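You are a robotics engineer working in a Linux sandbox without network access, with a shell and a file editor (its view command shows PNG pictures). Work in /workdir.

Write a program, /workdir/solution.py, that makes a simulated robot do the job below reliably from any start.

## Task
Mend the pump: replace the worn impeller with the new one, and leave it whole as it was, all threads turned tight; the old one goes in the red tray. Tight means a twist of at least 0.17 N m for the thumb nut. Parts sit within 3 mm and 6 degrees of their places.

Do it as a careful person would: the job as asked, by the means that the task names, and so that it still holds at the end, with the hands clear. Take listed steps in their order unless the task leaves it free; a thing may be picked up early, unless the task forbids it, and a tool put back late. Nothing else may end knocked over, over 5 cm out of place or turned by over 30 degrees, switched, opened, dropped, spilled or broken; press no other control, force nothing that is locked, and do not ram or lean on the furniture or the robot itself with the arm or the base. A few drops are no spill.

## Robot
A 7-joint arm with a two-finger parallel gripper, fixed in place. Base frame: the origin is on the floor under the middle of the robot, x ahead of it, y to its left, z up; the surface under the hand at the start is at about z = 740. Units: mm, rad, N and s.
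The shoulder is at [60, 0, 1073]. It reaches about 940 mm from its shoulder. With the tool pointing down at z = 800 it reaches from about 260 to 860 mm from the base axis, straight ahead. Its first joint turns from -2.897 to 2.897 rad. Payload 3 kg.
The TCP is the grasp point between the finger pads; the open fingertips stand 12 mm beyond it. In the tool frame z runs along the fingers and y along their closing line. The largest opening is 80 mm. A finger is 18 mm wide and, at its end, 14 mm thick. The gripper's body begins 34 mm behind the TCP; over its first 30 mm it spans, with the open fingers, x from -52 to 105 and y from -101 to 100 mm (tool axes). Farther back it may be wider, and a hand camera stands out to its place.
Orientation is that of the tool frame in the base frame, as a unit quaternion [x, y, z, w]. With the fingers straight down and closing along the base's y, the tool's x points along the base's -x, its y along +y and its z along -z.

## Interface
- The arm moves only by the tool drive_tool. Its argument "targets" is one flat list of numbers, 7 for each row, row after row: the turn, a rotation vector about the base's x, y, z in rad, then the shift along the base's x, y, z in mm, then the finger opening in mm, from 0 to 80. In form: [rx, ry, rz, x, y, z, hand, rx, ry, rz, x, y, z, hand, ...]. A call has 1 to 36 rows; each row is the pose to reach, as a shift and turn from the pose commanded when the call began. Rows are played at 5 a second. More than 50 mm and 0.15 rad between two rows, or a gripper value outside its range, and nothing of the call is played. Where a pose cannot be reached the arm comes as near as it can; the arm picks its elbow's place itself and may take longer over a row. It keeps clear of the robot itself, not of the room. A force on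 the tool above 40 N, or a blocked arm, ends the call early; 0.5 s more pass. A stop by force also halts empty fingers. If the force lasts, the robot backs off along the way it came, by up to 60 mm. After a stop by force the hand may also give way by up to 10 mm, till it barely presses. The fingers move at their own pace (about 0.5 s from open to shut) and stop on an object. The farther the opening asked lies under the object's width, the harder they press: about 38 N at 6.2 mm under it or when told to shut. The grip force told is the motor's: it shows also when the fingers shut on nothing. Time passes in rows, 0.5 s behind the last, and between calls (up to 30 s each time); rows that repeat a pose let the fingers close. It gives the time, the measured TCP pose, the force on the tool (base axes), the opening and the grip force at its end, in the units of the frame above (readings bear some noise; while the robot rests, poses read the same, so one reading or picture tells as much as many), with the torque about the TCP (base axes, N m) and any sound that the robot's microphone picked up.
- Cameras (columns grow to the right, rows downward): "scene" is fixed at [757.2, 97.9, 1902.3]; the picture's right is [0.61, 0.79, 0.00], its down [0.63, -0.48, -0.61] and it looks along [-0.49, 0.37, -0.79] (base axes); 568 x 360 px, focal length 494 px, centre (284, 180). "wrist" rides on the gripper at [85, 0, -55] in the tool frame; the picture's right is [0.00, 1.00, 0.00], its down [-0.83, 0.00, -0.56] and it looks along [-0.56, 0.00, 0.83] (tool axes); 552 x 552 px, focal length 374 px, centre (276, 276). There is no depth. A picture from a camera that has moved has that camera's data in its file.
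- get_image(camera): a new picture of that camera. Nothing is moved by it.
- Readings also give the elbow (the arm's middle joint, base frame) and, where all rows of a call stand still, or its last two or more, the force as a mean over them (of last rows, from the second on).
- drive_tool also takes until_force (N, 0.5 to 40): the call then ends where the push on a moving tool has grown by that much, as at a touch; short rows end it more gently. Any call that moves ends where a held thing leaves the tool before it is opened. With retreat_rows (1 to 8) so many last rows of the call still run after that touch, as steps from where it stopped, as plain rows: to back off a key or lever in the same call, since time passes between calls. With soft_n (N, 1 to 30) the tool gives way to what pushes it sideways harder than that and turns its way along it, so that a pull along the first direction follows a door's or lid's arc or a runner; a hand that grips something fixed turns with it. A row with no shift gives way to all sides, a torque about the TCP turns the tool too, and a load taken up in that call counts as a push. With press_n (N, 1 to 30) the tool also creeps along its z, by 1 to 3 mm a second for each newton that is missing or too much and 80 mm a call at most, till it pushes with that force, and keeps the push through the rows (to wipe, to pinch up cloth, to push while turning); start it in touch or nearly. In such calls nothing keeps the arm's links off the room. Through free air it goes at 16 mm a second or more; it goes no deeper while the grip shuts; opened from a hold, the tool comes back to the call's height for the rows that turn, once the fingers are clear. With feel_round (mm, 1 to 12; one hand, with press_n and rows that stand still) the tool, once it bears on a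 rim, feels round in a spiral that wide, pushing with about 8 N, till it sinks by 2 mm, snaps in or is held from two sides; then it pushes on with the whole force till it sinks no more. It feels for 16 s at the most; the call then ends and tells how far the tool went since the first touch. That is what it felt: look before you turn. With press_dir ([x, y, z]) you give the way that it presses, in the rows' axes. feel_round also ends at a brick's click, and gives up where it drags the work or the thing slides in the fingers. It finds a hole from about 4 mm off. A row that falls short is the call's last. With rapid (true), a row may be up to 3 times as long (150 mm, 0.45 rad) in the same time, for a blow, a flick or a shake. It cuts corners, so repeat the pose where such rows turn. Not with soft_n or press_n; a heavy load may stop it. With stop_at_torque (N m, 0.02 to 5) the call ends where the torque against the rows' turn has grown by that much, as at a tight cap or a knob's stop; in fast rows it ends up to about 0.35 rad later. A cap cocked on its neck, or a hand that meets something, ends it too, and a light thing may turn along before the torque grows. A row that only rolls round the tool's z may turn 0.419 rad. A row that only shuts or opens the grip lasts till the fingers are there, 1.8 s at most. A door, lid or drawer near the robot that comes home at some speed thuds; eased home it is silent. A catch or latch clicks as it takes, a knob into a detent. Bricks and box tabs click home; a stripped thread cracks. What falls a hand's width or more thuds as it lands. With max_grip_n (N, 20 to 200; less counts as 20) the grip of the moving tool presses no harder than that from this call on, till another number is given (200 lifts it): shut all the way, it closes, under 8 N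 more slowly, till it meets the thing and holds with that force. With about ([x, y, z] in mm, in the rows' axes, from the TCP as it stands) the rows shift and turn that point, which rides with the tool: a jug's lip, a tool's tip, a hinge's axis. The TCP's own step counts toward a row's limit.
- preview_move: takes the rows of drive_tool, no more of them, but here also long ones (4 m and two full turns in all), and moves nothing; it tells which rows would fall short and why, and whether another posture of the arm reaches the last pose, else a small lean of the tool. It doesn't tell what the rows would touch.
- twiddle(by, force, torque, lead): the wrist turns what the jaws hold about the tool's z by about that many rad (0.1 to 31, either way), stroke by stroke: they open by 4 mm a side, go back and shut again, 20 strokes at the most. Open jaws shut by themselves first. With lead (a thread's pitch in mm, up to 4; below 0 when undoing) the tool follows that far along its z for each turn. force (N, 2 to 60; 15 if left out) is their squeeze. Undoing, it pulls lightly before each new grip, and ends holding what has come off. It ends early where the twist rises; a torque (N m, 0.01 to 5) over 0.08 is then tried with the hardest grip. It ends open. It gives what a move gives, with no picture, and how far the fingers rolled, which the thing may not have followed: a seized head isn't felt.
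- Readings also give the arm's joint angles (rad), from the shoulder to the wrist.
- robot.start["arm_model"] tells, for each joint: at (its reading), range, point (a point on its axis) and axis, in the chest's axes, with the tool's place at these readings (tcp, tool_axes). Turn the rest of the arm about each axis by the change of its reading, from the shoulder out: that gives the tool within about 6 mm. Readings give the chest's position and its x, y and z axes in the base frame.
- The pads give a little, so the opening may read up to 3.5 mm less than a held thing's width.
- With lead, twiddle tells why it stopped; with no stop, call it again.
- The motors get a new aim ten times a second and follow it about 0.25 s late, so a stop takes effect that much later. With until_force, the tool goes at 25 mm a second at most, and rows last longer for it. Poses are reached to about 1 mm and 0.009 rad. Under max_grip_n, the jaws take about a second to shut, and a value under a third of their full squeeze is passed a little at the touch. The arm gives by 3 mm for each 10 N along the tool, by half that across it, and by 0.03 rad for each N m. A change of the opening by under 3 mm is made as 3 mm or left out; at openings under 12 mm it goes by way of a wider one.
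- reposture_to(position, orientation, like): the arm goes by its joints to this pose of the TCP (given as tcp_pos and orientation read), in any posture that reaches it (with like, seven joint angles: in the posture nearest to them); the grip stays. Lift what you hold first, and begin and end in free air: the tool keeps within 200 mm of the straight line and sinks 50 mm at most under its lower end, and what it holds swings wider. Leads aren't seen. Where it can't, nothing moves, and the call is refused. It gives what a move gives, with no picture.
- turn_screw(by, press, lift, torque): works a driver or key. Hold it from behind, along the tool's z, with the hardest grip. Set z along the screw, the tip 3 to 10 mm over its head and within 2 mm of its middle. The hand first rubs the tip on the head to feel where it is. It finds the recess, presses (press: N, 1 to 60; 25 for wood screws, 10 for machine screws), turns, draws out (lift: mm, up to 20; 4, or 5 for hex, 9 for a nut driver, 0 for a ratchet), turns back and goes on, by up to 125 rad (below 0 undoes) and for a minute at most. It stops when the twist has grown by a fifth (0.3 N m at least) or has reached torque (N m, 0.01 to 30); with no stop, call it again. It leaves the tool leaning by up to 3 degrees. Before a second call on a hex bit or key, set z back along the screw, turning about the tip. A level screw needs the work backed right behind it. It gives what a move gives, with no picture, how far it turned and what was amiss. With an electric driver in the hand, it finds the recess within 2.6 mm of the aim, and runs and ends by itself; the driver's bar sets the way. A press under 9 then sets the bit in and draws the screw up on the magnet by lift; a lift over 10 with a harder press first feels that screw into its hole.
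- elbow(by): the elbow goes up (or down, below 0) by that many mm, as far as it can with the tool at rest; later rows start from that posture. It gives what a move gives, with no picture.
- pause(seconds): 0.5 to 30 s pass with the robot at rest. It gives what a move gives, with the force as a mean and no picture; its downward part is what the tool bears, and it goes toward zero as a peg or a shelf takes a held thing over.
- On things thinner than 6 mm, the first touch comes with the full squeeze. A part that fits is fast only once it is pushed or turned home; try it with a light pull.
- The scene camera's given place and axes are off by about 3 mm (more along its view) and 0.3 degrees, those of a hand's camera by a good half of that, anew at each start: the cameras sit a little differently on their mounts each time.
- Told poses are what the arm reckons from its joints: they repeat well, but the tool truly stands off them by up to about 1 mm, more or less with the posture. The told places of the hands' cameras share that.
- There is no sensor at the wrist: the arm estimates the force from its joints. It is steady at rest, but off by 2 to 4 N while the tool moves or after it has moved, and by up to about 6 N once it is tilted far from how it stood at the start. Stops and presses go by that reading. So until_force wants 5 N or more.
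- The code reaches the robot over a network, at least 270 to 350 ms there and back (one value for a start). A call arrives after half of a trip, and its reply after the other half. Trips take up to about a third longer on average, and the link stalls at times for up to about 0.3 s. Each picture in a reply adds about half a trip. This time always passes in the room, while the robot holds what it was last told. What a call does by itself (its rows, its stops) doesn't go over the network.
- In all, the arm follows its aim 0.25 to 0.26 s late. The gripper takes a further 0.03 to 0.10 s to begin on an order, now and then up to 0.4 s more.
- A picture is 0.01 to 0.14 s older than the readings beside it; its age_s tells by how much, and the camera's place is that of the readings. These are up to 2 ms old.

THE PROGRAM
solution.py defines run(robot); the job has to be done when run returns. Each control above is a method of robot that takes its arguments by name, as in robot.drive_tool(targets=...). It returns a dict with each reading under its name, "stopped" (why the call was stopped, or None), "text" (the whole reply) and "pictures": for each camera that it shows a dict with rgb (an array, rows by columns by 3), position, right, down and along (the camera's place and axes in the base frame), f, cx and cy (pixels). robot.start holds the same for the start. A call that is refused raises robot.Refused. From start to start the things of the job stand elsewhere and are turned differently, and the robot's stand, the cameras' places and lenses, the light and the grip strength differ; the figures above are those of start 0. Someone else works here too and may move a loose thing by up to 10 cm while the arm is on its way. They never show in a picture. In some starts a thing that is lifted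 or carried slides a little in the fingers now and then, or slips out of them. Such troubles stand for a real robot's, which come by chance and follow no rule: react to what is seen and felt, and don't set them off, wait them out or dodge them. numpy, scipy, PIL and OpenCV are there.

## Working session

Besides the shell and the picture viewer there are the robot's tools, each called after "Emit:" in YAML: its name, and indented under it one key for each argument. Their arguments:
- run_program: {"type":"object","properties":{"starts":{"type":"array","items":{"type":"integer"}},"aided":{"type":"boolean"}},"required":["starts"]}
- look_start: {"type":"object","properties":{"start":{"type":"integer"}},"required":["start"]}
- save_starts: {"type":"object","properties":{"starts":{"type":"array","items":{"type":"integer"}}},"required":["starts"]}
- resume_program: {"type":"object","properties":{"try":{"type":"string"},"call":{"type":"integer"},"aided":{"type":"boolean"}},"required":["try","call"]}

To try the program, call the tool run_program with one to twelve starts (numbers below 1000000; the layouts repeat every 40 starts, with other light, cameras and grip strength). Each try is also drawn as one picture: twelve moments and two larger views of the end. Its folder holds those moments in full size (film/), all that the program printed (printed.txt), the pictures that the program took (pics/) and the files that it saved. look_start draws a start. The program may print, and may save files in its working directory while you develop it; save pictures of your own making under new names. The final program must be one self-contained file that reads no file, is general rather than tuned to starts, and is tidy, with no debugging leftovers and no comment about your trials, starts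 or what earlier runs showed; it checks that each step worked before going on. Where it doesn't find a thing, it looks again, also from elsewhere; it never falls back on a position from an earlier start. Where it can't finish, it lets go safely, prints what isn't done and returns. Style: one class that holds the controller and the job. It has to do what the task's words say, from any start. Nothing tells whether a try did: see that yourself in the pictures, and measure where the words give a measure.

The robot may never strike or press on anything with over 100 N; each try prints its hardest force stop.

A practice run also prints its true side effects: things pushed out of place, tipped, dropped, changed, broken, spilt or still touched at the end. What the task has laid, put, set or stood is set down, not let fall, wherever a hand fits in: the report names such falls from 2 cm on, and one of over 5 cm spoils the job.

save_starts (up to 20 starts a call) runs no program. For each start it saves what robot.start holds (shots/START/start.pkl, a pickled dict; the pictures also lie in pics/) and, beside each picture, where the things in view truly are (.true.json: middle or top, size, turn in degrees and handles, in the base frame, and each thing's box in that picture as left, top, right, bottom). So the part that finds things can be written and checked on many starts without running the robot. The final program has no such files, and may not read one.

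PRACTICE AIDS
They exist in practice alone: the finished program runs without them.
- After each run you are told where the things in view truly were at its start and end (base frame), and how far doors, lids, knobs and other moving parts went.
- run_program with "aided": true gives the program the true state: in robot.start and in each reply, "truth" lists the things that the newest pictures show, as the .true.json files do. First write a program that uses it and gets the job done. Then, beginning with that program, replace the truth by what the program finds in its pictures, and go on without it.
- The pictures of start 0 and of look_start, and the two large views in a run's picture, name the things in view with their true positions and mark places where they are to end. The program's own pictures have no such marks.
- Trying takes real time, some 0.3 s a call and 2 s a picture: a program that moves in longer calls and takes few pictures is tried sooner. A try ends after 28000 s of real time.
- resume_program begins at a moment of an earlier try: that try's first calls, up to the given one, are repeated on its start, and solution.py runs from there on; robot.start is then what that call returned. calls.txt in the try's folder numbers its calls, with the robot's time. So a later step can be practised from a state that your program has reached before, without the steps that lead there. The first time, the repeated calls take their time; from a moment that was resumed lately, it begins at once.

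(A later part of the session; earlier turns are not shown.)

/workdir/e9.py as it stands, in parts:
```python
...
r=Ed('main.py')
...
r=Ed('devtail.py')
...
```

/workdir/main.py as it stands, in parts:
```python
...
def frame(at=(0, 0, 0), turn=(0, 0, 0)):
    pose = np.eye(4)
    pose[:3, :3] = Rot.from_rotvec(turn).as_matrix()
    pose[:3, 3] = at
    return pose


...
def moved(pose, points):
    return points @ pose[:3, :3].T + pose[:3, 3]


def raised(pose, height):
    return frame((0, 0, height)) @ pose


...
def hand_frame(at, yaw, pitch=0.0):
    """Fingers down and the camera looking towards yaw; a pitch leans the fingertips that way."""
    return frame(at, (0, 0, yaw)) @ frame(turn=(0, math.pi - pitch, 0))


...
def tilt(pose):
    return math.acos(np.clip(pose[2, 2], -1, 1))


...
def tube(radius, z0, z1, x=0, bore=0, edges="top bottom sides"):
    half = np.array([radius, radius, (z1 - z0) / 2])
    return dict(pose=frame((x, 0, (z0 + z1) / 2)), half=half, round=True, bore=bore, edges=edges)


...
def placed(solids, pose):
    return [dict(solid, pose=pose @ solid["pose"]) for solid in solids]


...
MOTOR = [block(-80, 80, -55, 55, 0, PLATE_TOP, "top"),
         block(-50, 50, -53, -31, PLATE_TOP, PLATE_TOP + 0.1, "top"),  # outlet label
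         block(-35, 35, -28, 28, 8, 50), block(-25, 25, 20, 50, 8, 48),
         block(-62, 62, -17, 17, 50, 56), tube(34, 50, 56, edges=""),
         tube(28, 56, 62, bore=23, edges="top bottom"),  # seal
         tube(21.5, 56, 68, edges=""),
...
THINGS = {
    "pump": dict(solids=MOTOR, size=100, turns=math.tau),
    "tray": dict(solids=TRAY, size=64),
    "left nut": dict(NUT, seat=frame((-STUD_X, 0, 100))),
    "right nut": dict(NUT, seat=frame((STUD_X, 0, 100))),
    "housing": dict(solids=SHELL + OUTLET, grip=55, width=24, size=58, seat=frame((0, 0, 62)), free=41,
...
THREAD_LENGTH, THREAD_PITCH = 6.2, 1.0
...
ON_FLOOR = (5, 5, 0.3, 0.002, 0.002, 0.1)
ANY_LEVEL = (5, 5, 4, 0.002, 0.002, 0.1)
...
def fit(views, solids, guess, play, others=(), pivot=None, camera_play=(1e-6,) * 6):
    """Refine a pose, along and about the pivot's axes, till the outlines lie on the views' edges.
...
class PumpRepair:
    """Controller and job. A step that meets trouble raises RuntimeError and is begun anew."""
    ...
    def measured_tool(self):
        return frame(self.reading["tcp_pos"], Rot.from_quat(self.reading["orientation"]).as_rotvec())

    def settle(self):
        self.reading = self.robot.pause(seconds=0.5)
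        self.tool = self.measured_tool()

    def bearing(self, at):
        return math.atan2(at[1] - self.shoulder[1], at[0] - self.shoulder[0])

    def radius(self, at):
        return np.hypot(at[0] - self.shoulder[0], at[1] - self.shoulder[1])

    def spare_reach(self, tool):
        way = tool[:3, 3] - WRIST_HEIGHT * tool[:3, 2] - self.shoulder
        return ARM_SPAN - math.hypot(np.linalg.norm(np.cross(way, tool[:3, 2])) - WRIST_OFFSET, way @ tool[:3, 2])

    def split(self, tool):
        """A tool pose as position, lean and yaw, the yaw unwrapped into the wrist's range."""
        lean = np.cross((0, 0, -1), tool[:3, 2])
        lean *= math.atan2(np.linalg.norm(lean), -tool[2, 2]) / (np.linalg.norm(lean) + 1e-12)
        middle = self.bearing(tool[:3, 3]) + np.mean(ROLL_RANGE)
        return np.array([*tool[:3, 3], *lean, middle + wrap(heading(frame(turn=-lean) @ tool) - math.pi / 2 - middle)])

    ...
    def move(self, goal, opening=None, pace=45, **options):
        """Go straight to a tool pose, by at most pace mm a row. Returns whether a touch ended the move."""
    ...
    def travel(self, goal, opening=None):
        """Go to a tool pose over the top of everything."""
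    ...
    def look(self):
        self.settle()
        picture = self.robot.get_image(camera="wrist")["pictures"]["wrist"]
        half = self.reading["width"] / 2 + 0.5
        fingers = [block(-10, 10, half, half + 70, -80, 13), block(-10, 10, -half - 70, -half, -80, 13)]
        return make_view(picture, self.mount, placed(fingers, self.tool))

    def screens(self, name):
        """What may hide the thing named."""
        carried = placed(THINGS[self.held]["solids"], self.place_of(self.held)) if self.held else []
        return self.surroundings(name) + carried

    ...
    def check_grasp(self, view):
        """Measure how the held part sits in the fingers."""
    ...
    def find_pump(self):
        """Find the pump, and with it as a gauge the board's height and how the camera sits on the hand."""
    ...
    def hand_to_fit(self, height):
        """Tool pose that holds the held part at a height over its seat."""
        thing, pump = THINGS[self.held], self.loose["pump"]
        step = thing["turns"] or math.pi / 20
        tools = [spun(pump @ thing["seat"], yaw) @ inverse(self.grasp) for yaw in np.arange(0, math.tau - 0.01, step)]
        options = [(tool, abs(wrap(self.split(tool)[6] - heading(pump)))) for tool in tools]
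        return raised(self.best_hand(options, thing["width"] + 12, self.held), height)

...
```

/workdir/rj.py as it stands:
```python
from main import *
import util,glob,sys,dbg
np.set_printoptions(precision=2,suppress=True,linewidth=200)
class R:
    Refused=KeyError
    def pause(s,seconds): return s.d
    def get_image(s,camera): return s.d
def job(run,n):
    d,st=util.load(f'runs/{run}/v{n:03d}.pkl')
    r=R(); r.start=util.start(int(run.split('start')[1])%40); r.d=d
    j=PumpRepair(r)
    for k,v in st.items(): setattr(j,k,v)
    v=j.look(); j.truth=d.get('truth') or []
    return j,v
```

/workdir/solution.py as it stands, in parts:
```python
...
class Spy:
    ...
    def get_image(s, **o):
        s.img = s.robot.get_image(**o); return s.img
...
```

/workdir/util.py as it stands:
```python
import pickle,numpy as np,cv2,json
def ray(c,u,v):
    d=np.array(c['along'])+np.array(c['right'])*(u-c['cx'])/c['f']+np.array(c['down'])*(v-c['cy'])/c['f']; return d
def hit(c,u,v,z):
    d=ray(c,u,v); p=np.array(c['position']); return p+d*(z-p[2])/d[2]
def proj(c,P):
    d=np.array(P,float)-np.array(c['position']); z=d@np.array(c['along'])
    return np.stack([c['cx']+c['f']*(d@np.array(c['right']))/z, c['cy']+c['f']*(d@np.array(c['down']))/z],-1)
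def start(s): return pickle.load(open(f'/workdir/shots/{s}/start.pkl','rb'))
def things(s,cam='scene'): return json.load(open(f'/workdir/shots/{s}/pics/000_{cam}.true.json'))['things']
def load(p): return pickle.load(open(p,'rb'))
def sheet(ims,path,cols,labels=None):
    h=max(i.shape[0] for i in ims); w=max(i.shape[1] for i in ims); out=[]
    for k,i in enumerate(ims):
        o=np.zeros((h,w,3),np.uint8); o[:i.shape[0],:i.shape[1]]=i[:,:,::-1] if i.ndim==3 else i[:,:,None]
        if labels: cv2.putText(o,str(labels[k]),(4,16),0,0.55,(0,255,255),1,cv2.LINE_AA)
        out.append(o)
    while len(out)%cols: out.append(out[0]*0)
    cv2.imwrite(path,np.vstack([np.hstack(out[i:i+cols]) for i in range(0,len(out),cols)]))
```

```bash
cd /workdir; grep -h "mount" runs/02[45]_start*/log.txt | cut -c1-130; awk '$1>305 && $1<334' runs/025_start9/log.txt | cut -c1-170; echo;  awk '$1>310 && $1<350' runs/025_start11/log.txt | grep drive | cut -c1-170; echo; awk '$1>1190 && $1<1250' runs/025_start5/log.txt | cut -c1-190; echo; for s in 1 6; do grep -B3 -A6 "held thing left" runs/025_start$s/log.txt | cut -c1-170; done
```

```text
  36.3    mount [ 0.21 -0.57 -0.36] [-0.26 -0.71  1.36] board 748.3332149115612 wood [ 0.1  -0.16]
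  27.1    mount [0.94 1.27 0.97] [3.28 0.64 1.93] board 750.3702175068179 wood [ 0.06 -0.12]
  25.2    mount [-0.54 -1.01 -0.45] [ 0.86 -5.7   0.75] board 749.6044140586386 wood [ 0.08 -0.17]
  27.1    mount [ 0.66 -0.28  0.19] [-1.98 -1.33 -1.32] board 748.5609331790847 wood [ 0.06 -0.13]
  36.1    mount [-1.65  0.18  0.13] [-0.12 -3.51 -1.12] board 747.5673794462281 wood [ 0.09 -0.15]
  35.3    mount [-1.21  0.6   0.77] [ 1.11 -2.18 -3.53] board 748.2728560714089 wood [ 0.07 -0.16]
  38.7    mount [ 0.51  0.12 -0.09] [ 2.11 -0.99 -0.69] board 749.3563698270142 wood [ 0.07 -0.1 ]
  26.8    mount [-1.03  0.72  0.99] [ 0.27  0.83 -1.07] board 747.8691425270487 wood [ 0.1  -0.18]
  27.1    mount [ 0.59 -0.77 -0.38] [ 1.26  0.41 -2.49] board 748.4662808941076 wood [ 0.12 -0.19]
  25.8    mount [-2.82 -0.6  -0.37] [ 4.87 -0.11 -0.05] board 748.7951993445812 wood [ 0.09 -0.16]
  25.5    mount [2.25 0.87 0.65] [1.11 2.47 2.91] board 749.2475083476154 wood [ 0.1  -0.14]
  25.4    mount [ 2.07 -0.69 -0.29] [0.39 0.94 4.65] board 745.9080642801384 wood [ 0.15 -0.2 ]
  25.4    mount [ 0.96 -0.52 -0.3 ] [3.04 1.4  1.97] board 749.781121295527 wood [ 0.14 -0.25]
  27.0    mount [-0.52 -0.88 -0.52] [ 0.4  -6.2   0.75] board 749.8559623222822 wood [ 0.08 -0.17]
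  26.1    mount [-0.37  1.24  1.04] [ 1.51 -0.31  3.22] board 747.3006906560166 wood [ 0.12 -0.19]
  35.2    mount [-1.09  0.59  0.48] [ 0.72 -2.56 -4.24] board 748.5707211198679 wood [ 0.07 -0.16]
  25.5    mount [ 1.21 -0.9  -0.27] [ 1.03  1.4  -0.32] board 749.5537402772015 wood [ 0.13 -0.23]
  24.9    mount [ 0.47 -0.66 -0.5 ] [-1.12  0.43  1.35] board 749.8626705033874 wood [ 0.17 -0.22]
  25.0    mount [-0.88  0.17  0.3 ] [ 2.13 -0.63  1.2 ] board 751.151436917959 wood [ 0.15 -0.17]
  26.1    mount [ 0.46 -0.54 -0.73] [ 1.88  0.88 -4.12] board 748.6965699499996 wood [ 0.12 -0.19]
  25.6    mount [-2.72 -0.61 -0.33] [ 5.19 -0.44 -0.53] board 748.7436724960398 wood [ 0.09 -0.16]
  26.8    mount [-0.25 -2.29 -1.08] [-0.43  1.44  0.04] board 745.617300968151 wood [ 0.11 -0.17]
 305.2 LOOK 24 [407.8, -624.0, 840.8] w 36.4
 305.2    match housing 0.75 [ 408.41 -624.55  745.79] err [-0.04  0.14 -3.21] -0.3 0
 305.2 STEP discard_worn
 313.3 LOOK 25 [524.1, -444.5, 880.4] w 30.3
 313.3    match pump 0.79 [ 524.18 -444.55  745.73] err [ 0.18  0.45 -3.27] 0.4 0
 313.3    match worn impeller 0.68 [ 524.21 -444.86  813.78] err [ 0.21  0.14 -3.22] 0.4 0
 317.1    drive {'until_force': 10} [524.0, -444.8, 841.4] aim [ 524.17 -444.85  840.78] F [1.6, 1.6, 0.4] Tz -0.03 w 30.3 0.0 q7 0.604  
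 318.6    drive {'max_grip_n': 45} [523.9, -444.6, 841.0] aim [ 524.17 -444.85  840.78] F [1.6, 1.6, 0.5] Tz -0.02 w 19.4 44.3 q7 0.604  
 318.6 RECOVER None
 325.1 LOOK 26 [524.4, -445.3, 881.6] w 31.3
 325.1    match pump 0.79 [ 523.81 -444.63  745.68] err [-0.19  0.37 -3.32] 0.4 0
 325.1    match worn impeller 0.67 [ 523.58 -444.6   813.93] err [-0.42  0.4  -3.07] 0.4 0
 328.8    drive {'until_force': 10} [523.6, -444.2, 840.1] aim [ 523.52 -444.55  840.93] F [0.7, 0.5, 0.6] Tz 0.12 w 31.3 0.0 q7 0.593  
 330.3    drive {'max_grip_n': 45} [523.4, -444.4, 840.4] aim [ 523.52 -444.55  840.93] F [0.4, 0.3, 0.4] Tz 0.15 w 19.4 43.9 q7 0.593  
 330.3 RECOVER None

 320.0    drive {'until_force': 10} [131.8, 670.4, 841.0] aim [132.03 669.8  841.26] F [-0.1, 0.2, 0.6] Tz -0.06 w 30.4 0.1 q7 0.688  
 321.5    drive {'max_grip_n': 45} [131.6, 669.3, 840.7] aim [132.03 669.8  841.26] F [0.1, -3.7, 1.3] Tz -0.03 w 19.2 42.0 q7 0.688  
 332.1    drive {'until_force': 10} [132.8, 669.5, 840.4] aim [131.98 669.94 841.35] F [1.0, 0.1, 1.0] Tz 0.08 w 31.2 0.1 q7 0.695  
 333.7    drive {'max_grip_n': 45} [132.3, 669.4, 840.8] aim [131.98 669.94 841.35] F [0.9, -0.1, -0.2] Tz -0.02 w 19.2 41.7 q7 0.695  
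 344.4    drive {'until_force': 10} [132.4, 669.8, 841.9] aim [132.76 669.57 841.64] F [0.8, 0.3, -0.8] Tz 0.01 w 31.2 0.1 q7 0.688  
 345.9    drive {'max_grip_n': 45} [132.9, 670.2, 843.3] aim [132.76 669.57 841.64] F [2.0, 0.5, 3.2] Tz -0.04 w 13.0 42.1 q7 0.686  
 347.4    drive {'until_force': 7} [132.9, 670.2, 846.8] aim [132.76 669.57 847.64] F [3.1, -0.7, -0.3] Tz -0.07 w 13.0 41.7 q7 0.689  

1194.9 LOOK 94 [579.8, 59.8, 898.2] w 33.6
1194.9    match pump 0.69 [610.32  97.53 748.74] err [-0.68  0.53 -0.26] 0.2 0
1194.9    NOMATCH right nut 0.89 COLOUR [580.12  59.84 849.87] err [-0.88  0.84  0.87] 21.2 0
1197.9    drive {'until_force': 10} [579.6, 60.1, 865.8] aim [579.82  59.93 865.32] F [-2.2, 1.3, 0.8] Tz -0.2 w 33.6 0.0 q7 -3.306  
1205.2    drive {'max_grip_n': 38} [579.8, 59.7, 865.7] aim [579.82  59.93 865.32] F [-0.4, -0.1, 1.8] Tz -0.2 w 33.4 0.1 q7 -3.321  
1209.1 LOOK 95 [640.8, 134.1, 899.3] w 33.4
1209.1    match pump 0.71 [609.37  97.28 748.86] err [-1.63  0.28 -0.14] 0.2 0
1209.1    NOMATCH left nut 0.91 COLOUR [640.57 134.09 849.69] err [-1.43  0.09  0.69] 20.2 0
1212.1    drive {'until_force': 10} [640.0, 132.8, 866.3] aim [640.21 133.22 866.18] F [1.1, 0.8, 0.5] Tz -0.09 w 33.4 0.1 q7 -3.327  
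1215.9    drive {'max_grip_n': 38} [641.3, 132.2, 866.6] aim [640.21 133.22 866.18] F [-0.8, 0.0, 0.8] Tz -0.04 w 15.4 0.1 q7 0.038 stopped in row 12: the held thing left the tool; t 
1215.9 RECOVER None
1228.5 LOOK 96 [578.1, 60.0, 898.8] w 33.3
1228.5    NOMATCH pump 0.02  [608.36  96.91 748.82] err [17.36  2.91 -0.18] -5.3 0
1240.0 LOOK 97 [462.0, 71.1, 1079.5] w 33.3
1240.0    NOMATCH pump 0.03  [608.17 100.12 748.88] err [17.17  6.12 -0.12] -6.8 0
1246.8 LOOK 98 [461.2, -70.6, 1080.3] w 33.3
1246.8    NOMATCH pump -0.02  [610.51  97.47 748.87] err [19.51  3.47 -0.13] -3.6 0

 252.3    match pump 0.72 [ 45.   613.69 749.75] err [-1.   -0.31  0.75] 0.4 0
 264.0 LOOK 19 [199.5, 685.7, 784.9] w 23.8
 264.0    grasp right nut 0.79 [ 0.45 -0.04 13.9 ] tilt 0.014 err [-0.3   0.37 -0.01] 130.1 0
 266.2    drive {'until_force': 5} [200.2, 686.3, 777.4] aim [199.99 686.24 757.16] F [-0.1, -0.2, 0.0] Tz -0.1 w 0.0 16.9 q7 -0.768 stopped in row 1: the held thing left
 266.2 RECOVER right nut
 272.7 LOOK 20 [200.0, 686.3, 883.1] w 41.0
 272.7    NOMATCH right nut -0.02 COLOUR [198.24 686.88 749.25] err [-17.76 -14.12   0.25] 152.1 0
 272.7    match right nut 0.8 [215.25 700.05 748.91] err [-0.75 -0.95 -0.09] 44.0 0
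 272.7    match right nut 0.91 [218.92 604.29 750.02] err [-0.08 -0.71  1.02] 38.0 0
 279.4 LOOK 21 [215.2, 699.7, 882.1] w 41.0
 276.7    drive {'until_force': 10} [504.9, -467.1, 867.9] aim [ 504.71 -467.11  868.53] F [-1.5, -0.7, -1.6] Tz -0.06 w 40.0 0.0 q7 0.379  
 278.1    drive {'max_grip_n': 45} [504.8, -467.0, 868.0] aim [ 504.71 -467.11  868.53] F [-1.2, -0.3, -1.4] Tz -0.09 w 23.2 38.7 q7 0.377  
 279.5    drive {'until_force': 7} [505.2, -467.0, 873.5] aim [ 504.71 -467.11  874.53] F [-1.2, 0.3, -2.7] Tz -0.2 w 23.2 37.9 q7 0.382  
 281.5    drive {} [505.3, -467.0, 913.9] aim [ 504.71 -467.11  914.44] F [0.0, 1.6, -3.1] Tz -0.2 w 0.0 29.6 q7 0.4 stopped in row 7: the held thing left the tool; th 
 281.5 RECOVER housing
 287.1 LOOK 22 [504.7, -466.8, 908.4] w 40.0
 287.1    match pump 0.78 [ 504.95 -466.97  751.42] err [ 0.95 -0.97  2.42] -0.2 0
 287.1    match housing 0.75 [ 504.81 -466.74  813.58] err [ 0.11 -0.04  2.58] -0.3 0
 290.6    drive {'until_force': 10} [504.7, -466.8, 868.8] aim [ 504.66 -466.68  868.58] F [2.5, -1.7, -0.4] Tz 0.11 w 40.0 0.0 q7 0.386  
 292.1    drive {'max_grip_n': 45} [504.6, -466.8, 868.9] aim [ 504.66 -466.68  868.58] F [2.4, -1.4, -0.2] Tz 0.11 w 23.2 38.2 q7 0.386  
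```

```bash
cd /workdir; grep -n " 58[3-9]\.\| 590\." runs/025_start11/calls.txt | head; head -3 runs/025_start11/calls.txt; cat > exp1.py <<'EOF'

import pickle
def run(robot):
    np.set_printoptions(precision=2, suppress=True, linewidth=200)
    d, st = pickle.load(open('/workdir/runs/025_start11/v054.pkl','rb'))
    s0 = pickle.load(open('/workdir/shots/11/start.pkl','rb'))
    class P:
        start = s0
        def __getattr__(s,k): return getattr(robot,k)
    j = PumpRepair(P())
    for k,v in st.items(): setattr(j,k,v)
    j.settle(); name='right nut'
    def motor(view):
        parts=[s for p,pose in j.fitted.items() for s in placed(THINGS[p]['solids'],j.loose['pump']@pose)]
        p,s,_=fit([view],MOTOR[:6]+MOTOR[7:],j.loose['pump'],ON_FLOOR,parts+j.screens('pump'))
        return p
    def align():
        j.move(j.hand_to_fit(21)); v=j.look(); j.check_grasp(v); a=j.loose['pump']; j.loose['pump']=motor(v)
        print('  pump moved',(j.loose['pump']-a)[:3,3],'grasp',j.grasp[:3,3],round(tilt(j.tool@j.grasp),3))
    for force,offs in ((6,[(0,0),(1,0),(-1,0),(0,1),(0,-1)]),(14,[(1,0),(0,1),(1.6,0),(-1.6,0),(0,1.6),(0,-1.6),(2.3,0),(0,2.3)])):
        for off in offs:
            align(); o=frame((*off,0)); j.move(o@j.hand_to_fit(18)); home=o@j.hand_to_fit(THREAD_LENGTH)
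            j.move(raised(home,-4),pace=3,until_force=force); r=j.reading
            print(force,off,'left',round(j.tool[2,3]-home[2,3],1),(j.tool-home)[:2,3],r['ft_force'])
            j.move(raised(j.tool,14),pace=8)
    for off in ((2,0),(0,2),(-2.5,0),(0,-2.5)):
        align(); o=frame((*off,0)); j.move(o@j.hand_to_fit(18)); home=o@j.hand_to_fit(THREAD_LENGTH)
        j.move(raised(home,-4),pace=3,until_force=6); print('feel',off,'left',round(j.tool[2,3]-home[2,3],1))
        t=j.reading['time_s']
        j.reading=r=robot.drive_tool(targets=[0,0,0,0,0,0,0]*3,press_n=8,feel_round=3); j.tool=j.measured_tool()
        print('   after',round(r['time_s']-t,1),(j.tool-home)[:3,3],r['ft_force'],r['stopped'],r['text'][-200:].replace('\n',' '))
        j.move(raised(j.tool,14),pace=8)
    align()
EOF
cat main.py exp1.py > solution.py
```

```text
281:281 583.6 s drive_tool
282:282 585.0 s pause
283:283 585.4 s get_image
284:284 586.8 s drive_tool
285:285 588.6 s drive_tool
286:286 589.9 s drive_tool
1 2.2 s reposture_to
2 3.6 s pause
3 4.0 s get_image
```

Emit:
resume_program:
  try: "025_start11"
  call: 283

```text
start 11: the program ran to its end; ended at 759 s after 110 calls; force stops 1, the hardest at 40 N; side effects: dp nut1 is still touched; picture: runs/026_start11/film.png
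truly, at the start (base frame, mm): pump motor middle [132.0, 668.0, 806.0], turned -8.0 degrees; pump seal middle [132.0, 668.0, 808.0], turned -8.0 degrees; new impeller middle [272.0, 579.0, 761.0], turned 131.0 degrees; pump housing middle [130.0, 656.0, 839.0], turned -8.0 degrees; thumb nut middle [85.0, 675.0, 856.0], turned -8.0 degrees; thumb nut middle [180.0, 661.0, 856.0], turned -8.0 degrees; red tray top [367.0, 657.0, 753.0], turned -90.0 degrees
truly, at the end (base frame, mm): pump motor middle [141.0, 658.0, 806.0], turned -15.0 degrees; pump seal middle [142.0, 658.0, 808.0], turned -15.0 degrees; pump housing middle [137.0, 646.0, 839.0], turned -15.0 degrees; thumb nut middle [95.0, 670.0, 857.0], turned 3.0 degrees; thumb nut middle [185.0, 651.0, 873.0], turned -4.0 degrees; worn impeller middle [369.0, 658.0, 765.0], turned 21.0 degrees; red tray top [367.0, 657.0, 753.0], turned -90.0 degrees; drain pump board middle [97.0, 715.0, 744.0], turned 0.0 degrees; tray middle [367.0, 657.0, 760.0], turned 0.0 degrees; drain pump leaflet middle [70.0, 1027.0, 873.0], turned 0.0 degrees
0, 1) left 7.2 [-0.24  0.16] [-0.4, 0.0, 1.9]
  pump moved [-0.24  0.05  0.1 ] grasp [ 1.42 -0.61 15.79] 0.007
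14 (1.6, 0) left 7.6 [ 0.53 -0.19] [-0.2, -0.1, 1.5]
  pump moved [ 0.04 -0.17  0.07] grasp [ 1.36 -0.32 15.8 ] 0.017
14 (-1.6, 0) left -4.0 [0. 0.] [1.4, -5.4, 7.9]
  pump moved [ 0.01 -0.63  0.07] grasp [ 2.18 -0.12 15.65] 0.025
14 (0, 1.6) left 7.5 [ 0.16 -0.4 ] [-0.5, -0.6, -0.1]
  pump moved [-0.11  0.42  0.08] grasp [ 2.   -0.55 15.55] 0.009
14 (0, -1.6) left -4.0 [0. 0.] [-0.7, 0.1, 6.7]
  pump moved [ 0.6  -1.68  0.05] grasp [ 2.4  -0.37 15.79] 0.031
14 (2.3, 0) left -4.0 [0. 0.] [-6.0, -5.4, 7.8]
  pump moved [ 0.74 -0.69  0.08] grasp [ 2.02 -0.37 15.8 ] 0.008
14 (0, 2.3) left 7.5 [-0.09 -0.55] [0.5, -1.9, 2.0]
  pump moved [0.2  0.19 0.03] grasp [ 2.14 -0.3  15.63] 0.015
feel (2, 0) left 7.6
   after 5.8 [-2.48 -0.66 -0.7 ] [1.4, 0.7, 0.3] stopped in row 3: it sank and bears again, or is held from two sides; the commanded pose is now the measured one [1.0, 0.0, 0.0], [0.0, 1.0, 0.0], [0.0, 0.0, 1.0]] stops so far: 1, the hardest at 40 N stopped in row 3: it sank and bears again, or is held from two sides; the commanded pose is now the measured one
  pump moved [-0.1  -1.19  0.06] grasp [ 2.39 -0.43 15.07] 0.025
feel (0, 2) left 7.7
   after 5.3 [-0.49 -2.62 -0.44] [0.7, 0.3, 2.0] stopped in row 3: it sank and bears again, or is held from two sides; the commanded pose is now the measured one [1.0, 0.0, 0.0], [0.0, 1.0, 0.0], [0.0, 0.0, 1.0]] stops so far: 1, the hardest at 40 N stopped in row 3: it sank and bears again, or is held from two sides; the commanded pose is now the measured one
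  pump moved [ 0.4  -0.99 -0.08] grasp [ 3.01 -0.5  15.24] 0.017
feel (-2.5, 0) left 7.7
   after 4.8 [ 2.08 -0.86 -0.6 ] [-0.3, -1.0, 1.1] stopped in row 3: it sank and bears again, or is held from two sides; the commanded pose is now the measured one [1.0, 0.0, 0.0], [0.0, 1.0, 0.0], [0.0, 0.0, 1.0]] stops so far: 1, the hardest at 40 N stopped in row 3: it sank and bears again, or is held from two sides; the commanded pose is now the measured one
  pump moved [ 0.01 -1.09 -0.01] grasp [ 2.92 -0.35 15.18] 0.014
feel (0, -2.5) left 3.2
   after 17.7 [ 1.31 -2.11 -0.83] [-4.6, -2.0, 8.9] None ol went since the first touch: [1.7, -3.3, -0.4] chest position: [-0.2, -0.2, 1073.1] chest axes: [[1.0, 0.0, 0.0002], [0.0, 1.0, 0.0002], [-0.0002, -0.0002, 1.0]] stops so far: 1, the hardest at 40 N
  pump moved [ 5.45 -2.97  0.09] grasp [ 3.29 -0.52 15.11] 0.028
```

```bash
cd /workdir; head -14 runs/026_start11/printed.txt | cut -c1-150
```

```text
  pump moved [-1.93 -0.05  0.21] grasp [-0.03 -0.51 15.21] 0.007
6 (0, 0) left 0.4 [ 0.33 -0.49] [-1.0, -0.6, 0.2]
  pump moved [ 0.58 -0.57  0.11] grasp [ 0.46 -0.51 15.8 ] 0.02
6 (1, 0) left 5.9 [-0.57 -0.19] [-1.4, -0.7, 0.2]
  pump moved [ 0.01 -0.14  0.1 ] grasp [ 0.34 -0.58 15.89] 0.008
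6 (-1, 0) left -0.3 [ 0.38 -0.22] [-0.7, 0.2, 1.4]
  pump moved [ 0.1  -0.69  0.09] grasp [ 1.11 -0.45 15.9 ] 0.024
6 (0, 1) left 7.4 [-0.19  0.26] [-0.9, 0.6, 0.5]
  pump moved [-0.02  0.18  0.09] grasp [ 1.31 -0.53 16.03] 0.013
6 (0, -1) left -0.7 [0.08 0.13] [1.1, 0.3, 0.6]
  pump moved [ 0.35 -1.03  0.04] grasp [ 1.59 -0.58 15.66] 0.01
14 (1, 0) left -4.0 [0. 0.] [-2.6, -5.5, 7.2]
  pump moved [ 1.55 -0.02  0.02] grasp [ 1.49 -0.7  15.82] 0.017
14 (0, 1) left 7.2 [-0.24  0.16] [-0.4, 0.0, 1.9]
```

```bash
cd /workdir; grep -n " 55[5-7]\." runs/025_start8/calls.txt | head; cat > exphead.py <<'EOF'

import pickle
def resume(robot, run, n, cls=None):
    np.set_printoptions(precision=2, suppress=True, linewidth=200)
    d, st = pickle.load(open(f'/workdir/runs/{run}/v{n:03d}.pkl','rb'))
    s0 = pickle.load(open(f'/workdir/shots/{int(run.split("start")[1])%40}/start.pkl','rb'))
    class P:
        start = s0
        def __getattr__(s,k): return getattr(robot,k)
    j = (cls or PumpRepair)(P())
    for k,v in st.items(): setattr(j,k,v)
    j.settle(); return j
EOF
cat > exp2.py <<'EOF'
def run(robot):
    j=resume(robot,'025_start8',50)
    at=np.array([-150,570,749.]); b=j.bearing(at); print(j.shoulder,j.radius(at),b)
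    for yaw,ps in ((b,(0,0,-15,-25,-32,-40)),(b,(20,28,34,40,50)),(b+math.pi,(-35,-45,-52,-60,-70))):
        j.travel(hand_frame(at+(0,0,100),yaw),26)
        for p in ps:
            H=hand_frame(at,yaw,math.radians(p))
            try:
                j.move(raised(H,75)); j.move(raised(H,max(25,105*math.sin(math.radians(p))-15,-52*math.sin(math.radians(p))+5)))
                hit=j.move(raised(H,5),pace=2,until_force=5)
                print(round(yaw-b,1),p,hit,(j.tool-H)[:3,3],j.reading['ft_force'],j.reading['torque'],j.reading['joint angles'])
                if p in (34,-52):
                    cv2.imwrite(f's{p}.png',robot.get_image(camera='scene')['pictures']['scene']['rgb'][...,::-1])
                j.move(raised(H,75))
            except RuntimeError as e: print(p,e); j.settle()
    j.travel(hand_frame((-64,664,749+120),b),41)
    for k,h in enumerate((130,45)):
        j.travel(hand_frame((-64,664,749+h),b),41); j.settle(); r=robot.get_image(camera='wrist')
        pickle.dump(({**j.reading,**r},{k:getattr(j,k) for k in ('mount','board','wood','loose','fitted','held','grasp','opening','room')}),open(f'v{k+1:03d}.pkl','wb'))
EOF
cat main.py exphead.py exp2.py > solution.py
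```

```text
258:258 555.2 s drive_tool
259:259 556.5 s pause
260:260 557.0 s get_image
```

Emit:
resume_program:
  try: "025_start8"
  call: 260
  aided: true

```text
start 8: the program ran to its end; ended at 699 s after 82 calls; force stops 0; side effects: none; picture: runs/027_start8/film.png
truly, at the start (base frame, mm): pump motor middle [73.0, 626.0, 806.0], turned -6.0 degrees; pump seal middle [73.0, 626.0, 808.0], turned -6.0 degrees; new impeller middle [203.0, 563.0, 761.0], turned -175.0 degrees; pump housing middle [72.0, 614.0, 839.0], turned -6.0 degrees; thumb nut middle [25.0, 631.0, 856.0], turned -6.0 degrees; thumb nut middle [121.0, 621.0, 856.0], turned -6.0 degrees; red tray top [371.0, 540.0, 753.0], turned 133.0 degrees; tray middle [371.0, 540.0, 760.0], turned -137.0 degrees; drain pump board middle [182.0, 693.0, 744.0], turned -4.0 degrees
truly, at the end (base frame, mm): pump motor middle [73.0, 626.0, 806.0], turned -5.0 degrees; pump housing middle [72.0, 615.0, 839.0], turned -5.0 degrees; thumb nut middle [-64.0, 664.0, 756.0], turned 110.0 degrees; worn impeller middle [370.0, 541.0, 765.0], turned 64.0 degrees; red tray top [371.0, 540.0, 753.0], turned 133.0 degrees; drain pump board middle [182.0, 693.0, 744.0], turned -4.0 degrees; drain pump leaflet middle [70.0, 1027.0, 873.0], turned 0.0 degrees
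[  59.9    0.1 1073.2] 607.3252999834602 1.9236891330195016
0.0 0 True [-0.1  0.7 11.9] [-0.9, -1.1, 2.6] [-0.12, 0.0, -0.22] [1.871, 0.686, 0.051, 1.958, -0.065, 0.496, 0.037]
0.0 0 True [-0.8 -0.5 12.1] [-0.4, -0.4, 1.8] [-0.28, 0.23, -0.02] [1.857, 0.684, 0.065, 1.962, -0.086, 0.496, 0.061]
0.0 -15 True [ 0.4 -0.1 13.8] [-1.3, -0.6, -0.2] [-0.09, 0.01, 0.02] [1.854, 0.773, 0.077, 1.721, -0.068, 0.916, 0.044]
0.0 -25 True [ 0.  -0.1 14.7] [-1.7, -2.0, -0.1] [0.05, -0.06, 0.01] [1.841, 0.867, 0.101, 1.534, -0.084, 1.178, 0.047]
0.0 -32 True [ 0.   0.7 14.8] [-1.9, -1.7, -0.3] [-0.04, 0.11, 0.11] [1.834, 0.965, 0.119, 1.358, -0.096, 1.388, 0.052]
0.0 -40 True [ 0.6 -0.4 14.9] [-2.3, -1.8, 0.4] [0.0, -0.06, 0.04] [1.838, 1.084, 0.133, 1.152, -0.106, 1.606, 0.054]
0.0 20 True [ 0.2  0.1 14.3] [0.3, 0.5, -0.5] [-0.09, 0.05, -0.23] [1.869, 0.67, 0.016, 2.161, -0.234, -0.033, 0.192]
0.0 28 True [-0.5  0.5 14.8] [-0.5, 1.7, -0.5] [-0.14, -0.17, -0.05] [1.965, 0.703, -0.082, 2.208, -0.22, -0.258, 0.218]
0.0 34 True [ 0.1 -0.2 15.1] [0.9, -0.7, -0.9] [-0.04, -0.02, -0.07] [2.002, 0.742, -0.117, 2.232, -0.176, -0.431, 0.197]
40 a pose was out of reach
50 a pose was out of reach
3.1 -35 True [-0.5  0.3 15.2] [-0.3, 0.5, 1.1] [-0.34, 0.21, -0.23] [1.445, 0.771, 0.374, 1.909, -2.377, 0.138, -1.073]
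3.1 -45 True [ 0.4 -0.8 15. ] [-0.4, 0.8, -0.5] [-0.43, 0.13, -0.26] [1.243, 0.817, 0.606, 1.998, -2.744, 0.368, -0.841]
3.1 -52 True [-0.3  0.8 14.9] [-0.4, 2.2, 0.0] [-0.48, 0.08, -0.21] [0.929, 1.037, 0.883, 2.08, -2.852, 0.59, -1.061]
-60 a pose was out of reach
-70 a pose was out of reach
```

```bash
cd /workdir; python3 -c "
import cv2,numpy as np
a=[cv2.resize(cv2.imread(f'runs/027_start8/s{p}.png'),None,fx=1.5,fy=1.5,interpolation=cv2.INTER_CUBIC) for p in (34,-52)]
import util
b=[cv2.resize(util.load(f'runs/027_start8/v00{k}.pkl')[0]['pictures']['wrist']['rgb'][::-1,::-1,::-1][100:440,6:546].copy(),(852,540),interpolation=cv2.INTER_CUBIC) for k in (1,2)]
cv2.imwrite('tmp/a.png',np.vstack([np.hstack(a),np.hstack(b)]))
print(util.start(8)['arm_model']['range'])
"
```

```text
[[-2.86234, 2.86234], [-1.72788, 1.72788], [-2.86234, 2.86234], [0.10472, 3.03687], [-2.86234, 2.86234], [-0.57596, 3.12414], [-3.64774, 2.07694]]
```

View /workdir/tmp/a.png

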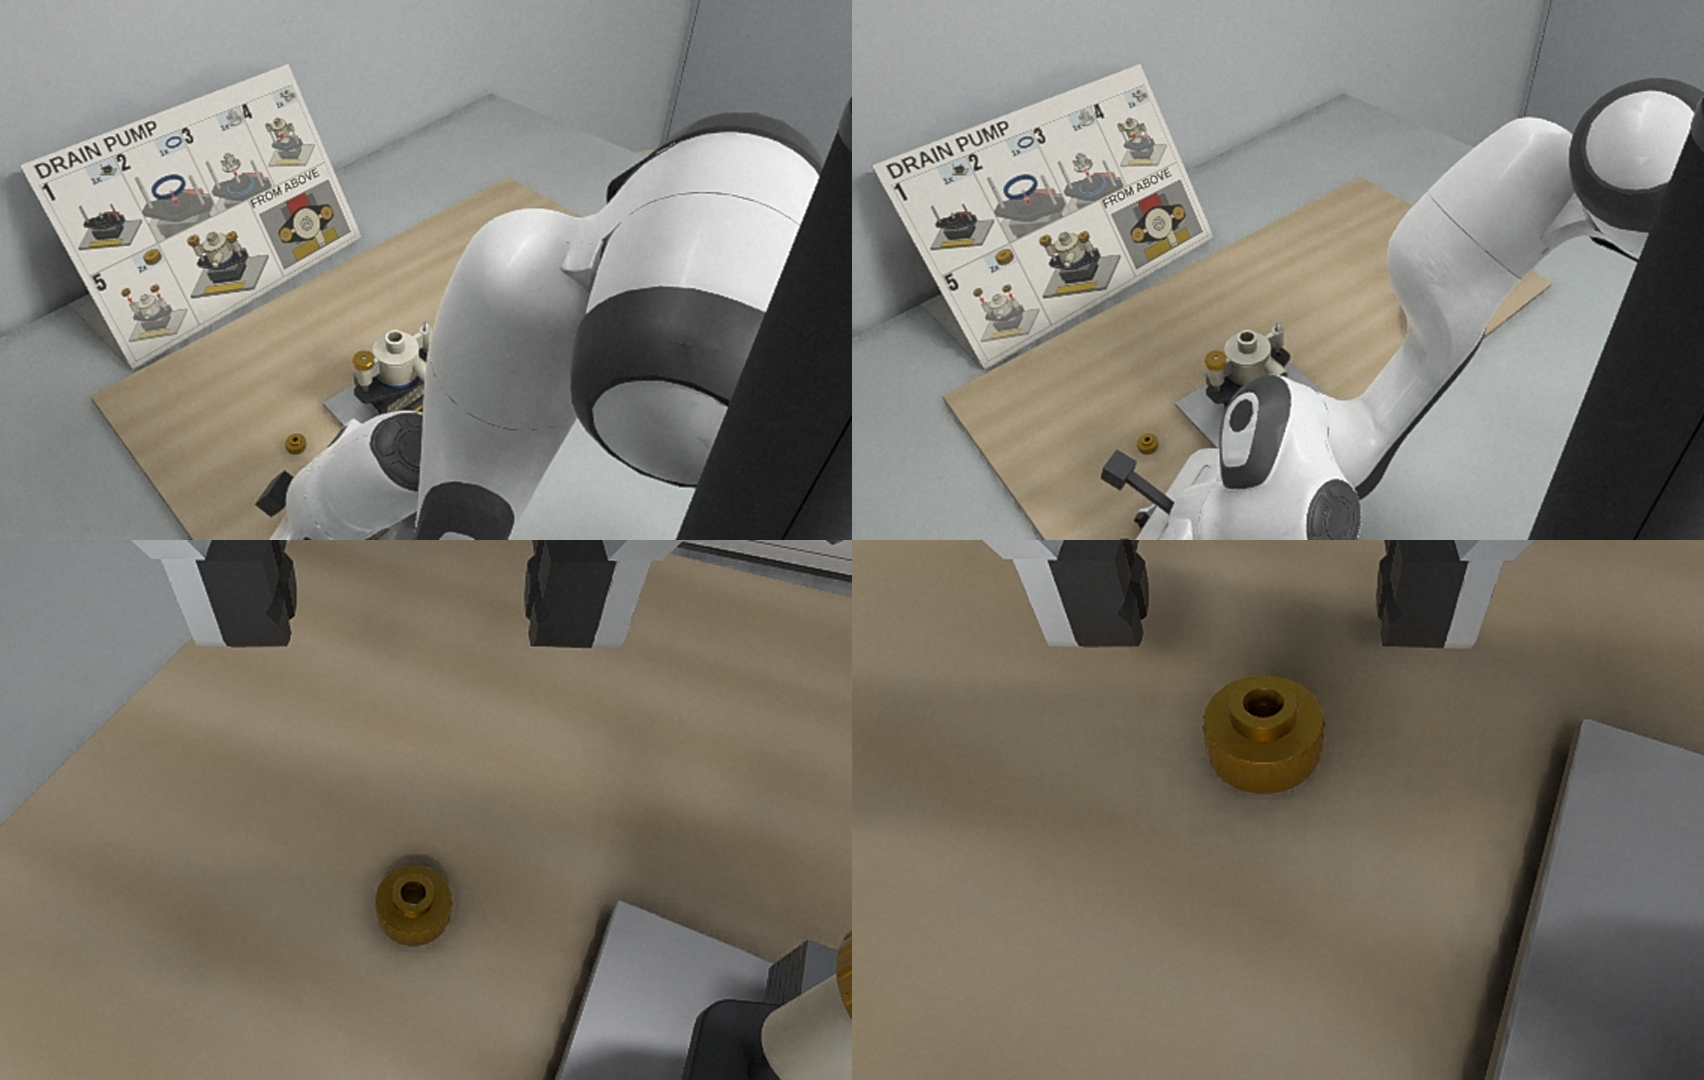

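```bash
cd /workdir; cat > exp3.py <<'EOF'
def run(robot):
    np.set_printoptions(precision=2, suppress=True, linewidth=200)
    j=PumpRepair(robot); j.find_pump(); print(j.loose['pump'][:3,3])
    at=np.array([-10,590,749.]); b=j.bearing(at); print(j.shoulder,j.radius(at),b)
    for yaw,ps in ((math.pi,(-45,-52,-58,-64,-70)),(0,(22,27,32,37,45))):
        j.travel(hand_frame(at+(0,0,100),yaw),26)
        for p in ps:
            H=hand_frame(at,yaw,math.radians(p))
            try:
                j.move(raised(H,80)); j.move(raised(H,max(25,105*math.sin(math.radians(p))-15,-52*math.sin(math.radians(p))+0)))
                hit=j.move(raised(H,5),pace=2,until_force=5)
                print(round(yaw-b,1),p,hit,(j.tool-H)[:3,3],j.reading['ft_force'],j.reading['joint angles'],round(j.spare_reach(H)))
                if p in (32,-58):
                    cv2.imwrite(f's{p}.png',robot.get_image(camera='scene')['pictures']['scene']['rgb'][...,::-1])
                j.move(raised(H,80))
            except RuntimeError as e: print(p,e,j.reading['text'][-300:]); j.settle()
    j.travel(hand_frame(at+(0,0,200),b),26)
EOF
cat main.py exp3.py > solution.py
```

```text
(no output)
```

Emit:
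run_program:
  starts: [39]

```text
start 39: the program ran to its end; ended at 107 s after 57 calls; force stops 0; side effects: none; picture: runs/028_start39/film.png
truly, at the start (base frame, mm): pump motor middle [209.0, 739.0, 806.0], turned 32.0 degrees; pump seal middle [209.0, 739.0, 808.0], turned 32.0 degrees; new impeller middle [280.0, 576.0, 761.0], turned 71.0 degrees; pump housing middle [216.0, 729.0, 839.0], turned 32.0 degrees; thumb nut middle [169.0, 714.0, 856.0], turned 32.0 degrees; thumb nut middle [250.0, 765.0, 856.0], turned 32.0 degrees; red tray top [387.0, 552.0, 753.0], turned 126.0 degrees; drain pump board middle [197.0, 693.0, 744.0], turned 2.0 degrees
truly, at the end (base frame, mm): pump motor middle [209.0, 739.0, 806.0], turned 32.0 degrees; new impeller middle [280.0, 576.0, 761.0], turned 71.0 degrees; pump housing middle [216.0, 729.0, 839.0], turned 32.0 degrees; thumb nut middle [169.0, 714.0, 856.0], turned 32.0 degrees; thumb nut middle [250.0, 765.0, 856.0], turned 32.0 degrees; red tray top [387.0, 552.0, 753.0], turned 126.0 degrees; drain pump board middle [197.0, 693.0, 744.0], turned 2.0 degrees; tray middle [387.0, 552.0, 760.0], turned -144.0 degrees
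[209.51 738.79 748.41]
[  60.1    0.  1072.9] 594.1498211730775 1.689055490708331
1.5 -45 True [-0.1  0.2 15.1] [-0.3, -1.7, -0.3] [1.932, 0.792, -0.07, 1.773, -0.827, 1.044, -0.663] 154
1.5 -52 True [-0.1 -0.1 15. ] [0.1, -0.5, 0.0] [1.986, 0.843, -0.093, 1.719, -0.866, 1.154, -0.623] 142
1.5 -58 True [ 0.3  0.5 20.1] [0.9, -2.5, 0.3] [2.005, 0.874, -0.086, 1.676, -0.906, 1.255, -0.602] 132
1.5 -64 True [-0.3 -0.6 27. ] [0.3, -0.9, -0.8] [1.991, 0.909, -0.035, 1.627, -0.976, 1.389, -0.576] 121
1.5 -70 True [ 0.6  0.7 33.9] [-0.4, -0.7, 0.1] [1.977, 0.951, 0.009, 1.576, -1.047, 1.515, -0.56] 110
-1.7 22 True [-0.6 -0.8 15.1] [0.7, -0.1, 1.1] [2.073, 0.716, -0.325, 1.944, -0.274, 0.627, 2.049] 184
27 a pose was out of reach 19.1, 1296.9]
out of reach, approached as far as the arm can: row 1 (row 1: the arm would meet the robot's body; short by 0.0 mm and 0.087 rad)
joints allow a turn about the tool's z of: [0.0, -6.109]
chest position: [0.1, -0.0, 1072.9]
chest axes: [[1.0, 0.0, 0.0], [0.0, 1.0, 0.0], [0.0, 0.0, 1.0]]
32 a pose was out of reach 19.1, 1296.9]
out of reach, approached as far as the arm can: row 1 (row 1: the arm would meet the robot's body; short by 0.0 mm and 0.087 rad)
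joints allow a turn about the tool's z of: [0.0, -6.109]
chest position: [0.1, -0.0, 1072.9]
chest axes: [[1.0, 0.0, 0.0], [0.0, 1.0, 0.0], [0.0, 0.0, 1.0]]
37 a pose was out of reach 19.1, 1296.9]
out of reach, approached as far as the arm can: row 1 (row 1: the arm would meet the robot's body; short by 0.0 mm and 0.087 rad)
joints allow a turn about the tool's z of: [0.0, -6.109]
chest position: [0.1, -0.0, 1072.9]
chest axes: [[1.0, 0.0, 0.0], [0.0, 1.0, 0.0], [0.0, 0.0, 1.0]]
45 a pose was out of reach 19.1, 1296.9]
out of reach, approached as far as the arm can: row 1 (row 1: the arm would meet the robot's body; short by 0.0 mm and 0.105 rad)
joints allow a turn about the tool's z of: [0.0, -6.109]
chest position: [0.1, -0.0, 1072.9]
chest axes: [[1.0, 0.0, 0.0], [0.0, 1.0, 0.0], [0.0, 0.0, 1.0]]
```

```bash
cd /workdir; cat > a7.py <<'EOF'
from rj import *
from scipy.spatial import ConvexHull
def pts(solids):
    P=[]
    for s in solids:
        a,b,h=s['half']
        if s['round']:
            t=np.linspace(0,math.tau,72,endpoint=False); q=np.vstack([np.c_[a*np.cos(t),a*np.sin(t),0*t+z] for z in(-h,h)])
        else: q=np.array([(x,y,z) for x in(-a,a) for y in(-b,b) for z in(-h,h)])
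        P.append(moved(s['pose'],q))
    return np.vstack(P)
for name,com in (('housing',(0.7,-2,26)),('housing',(0.7,-2,21)),('new impeller',(0,0,7)),('worn impeller',(0,0,7))):
    P=pts(THINGS[name]['solids']); P=P[ConvexHull(P).vertices]-com
    rng=np.random.default_rng(0); out={}
    for k in range(400):
        d=rng.normal(size=3); d/=np.linalg.norm(d); h=(P@d).max()
        for step in (0.06,0.03,0.01,0.004):
            for it in range(200):
                c=d+step*rng.normal(size=(60,3)); c/=np.linalg.norm(c,axis=1)[:,None]; hh=(c@P.T).max(1)
                if hh.min()>=h-1e-6: break
                d,h=c[hh.argmin()],hh.min()
        t=round(math.degrees(math.acos(-d[2]))/3)*3; a=round(math.degrees(math.atan2(d[1],d[0]))/10)*10
        key=(t,0 if t<4 or t>176 else a if name=='housing' else a%90,round(h)); out[key]=out.get(key,0)+1
    print(name,sorted(out.items(),key=lambda kv:-kv[1])[:14])
for n in (1,2):
    j,v=job('027_start8',n)
    for R_,H in ((6,4),(6.5,4),(7,4),(7,5),(7.5,4),(6.5,5),(7,4.5)):
        S=[tube(12.35,H,14,bore=3.4),tube(R_,0,H,bore=3.4)]
        p,s,_=fit([v],S,frame((-64.5,664,763),(math.pi,0,0)),ANY_LEVEL); print(n,R_,H,round(s,3),p[:3,3])
EOF
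python3 a7.py
```

```text
housing [((0, 0, 26), 98), ((138, -120, 29), 62), ((90, 70, 30), 50), ((144, -50, 30), 40), ((90, 110, 30), 32), ((180, 0, 30), 31), ((132, 70, 30), 20), ((90, -130, 37), 14), ((54, -130, 37), 13), ((132, 110, 30), 12), ((90, -40, 45), 8), ((90, 90, 30), 6), ((90, 100, 30), 6), ((132, 100, 30), 4)]
housing [((0, 0, 21), 144), ((90, 70, 30), 53), ((138, -120, 33), 42), ((132, 70, 33), 36), ((144, -50, 34), 34), ((90, 110, 30), 30), ((180, 0, 35), 18), ((90, -40, 45), 14), ((90, -130, 37), 13), ((90, 90, 30), 4), ((132, 110, 34), 4), ((90, 80, 30), 4), ((90, 100, 30), 4)]
new impeller [((117, 50, 14), 140), ((117, 40, 14), 125), ((0, 0, 7), 118), ((180, 0, 18), 14), ((96, 0, 17), 2), ((129, 0, 17), 1)]
worn impeller [((0, 0, 7), 129), ((117, 50, 14), 71), ((117, 60, 14), 69), ((117, 30, 14), 66), ((117, 40, 14), 54), ((180, 0, 18), 9), ((120, 0, 15), 2)]
1 6 4 0.593 [-64.44 664.02 763.49]
1 6.5 4 0.652 [-64.46 663.97 763.48]
1 7 4 0.668 [-64.44 664.04 763.72]
1 7 5 0.669 [-64.23 663.48 765.35]
1 7.5 4 0.574 [-64.5  664.16 763.15]
1 6.5 5 0.672 [-64.13 663.26 765.74]
1 7 4.5 0.673 [-64.33 663.77 764.52]
2 6 4 0.485 [-64.6  664.59 763.08]
2 6.5 4 0.578 [-64.58 664.53 763.06]
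2 7 4 0.589 [-64.6  664.66 763.16]
2 7 5 0.552 [-63.86 662.97 765.67]
2 7.5 4 0.516 [-64.58 664.61 763.14]
2 6.5 5 0.548 [-63.86 662.89 765.77]
2 7 4.5 0.573 [-64.28 663.9  764.27]
```

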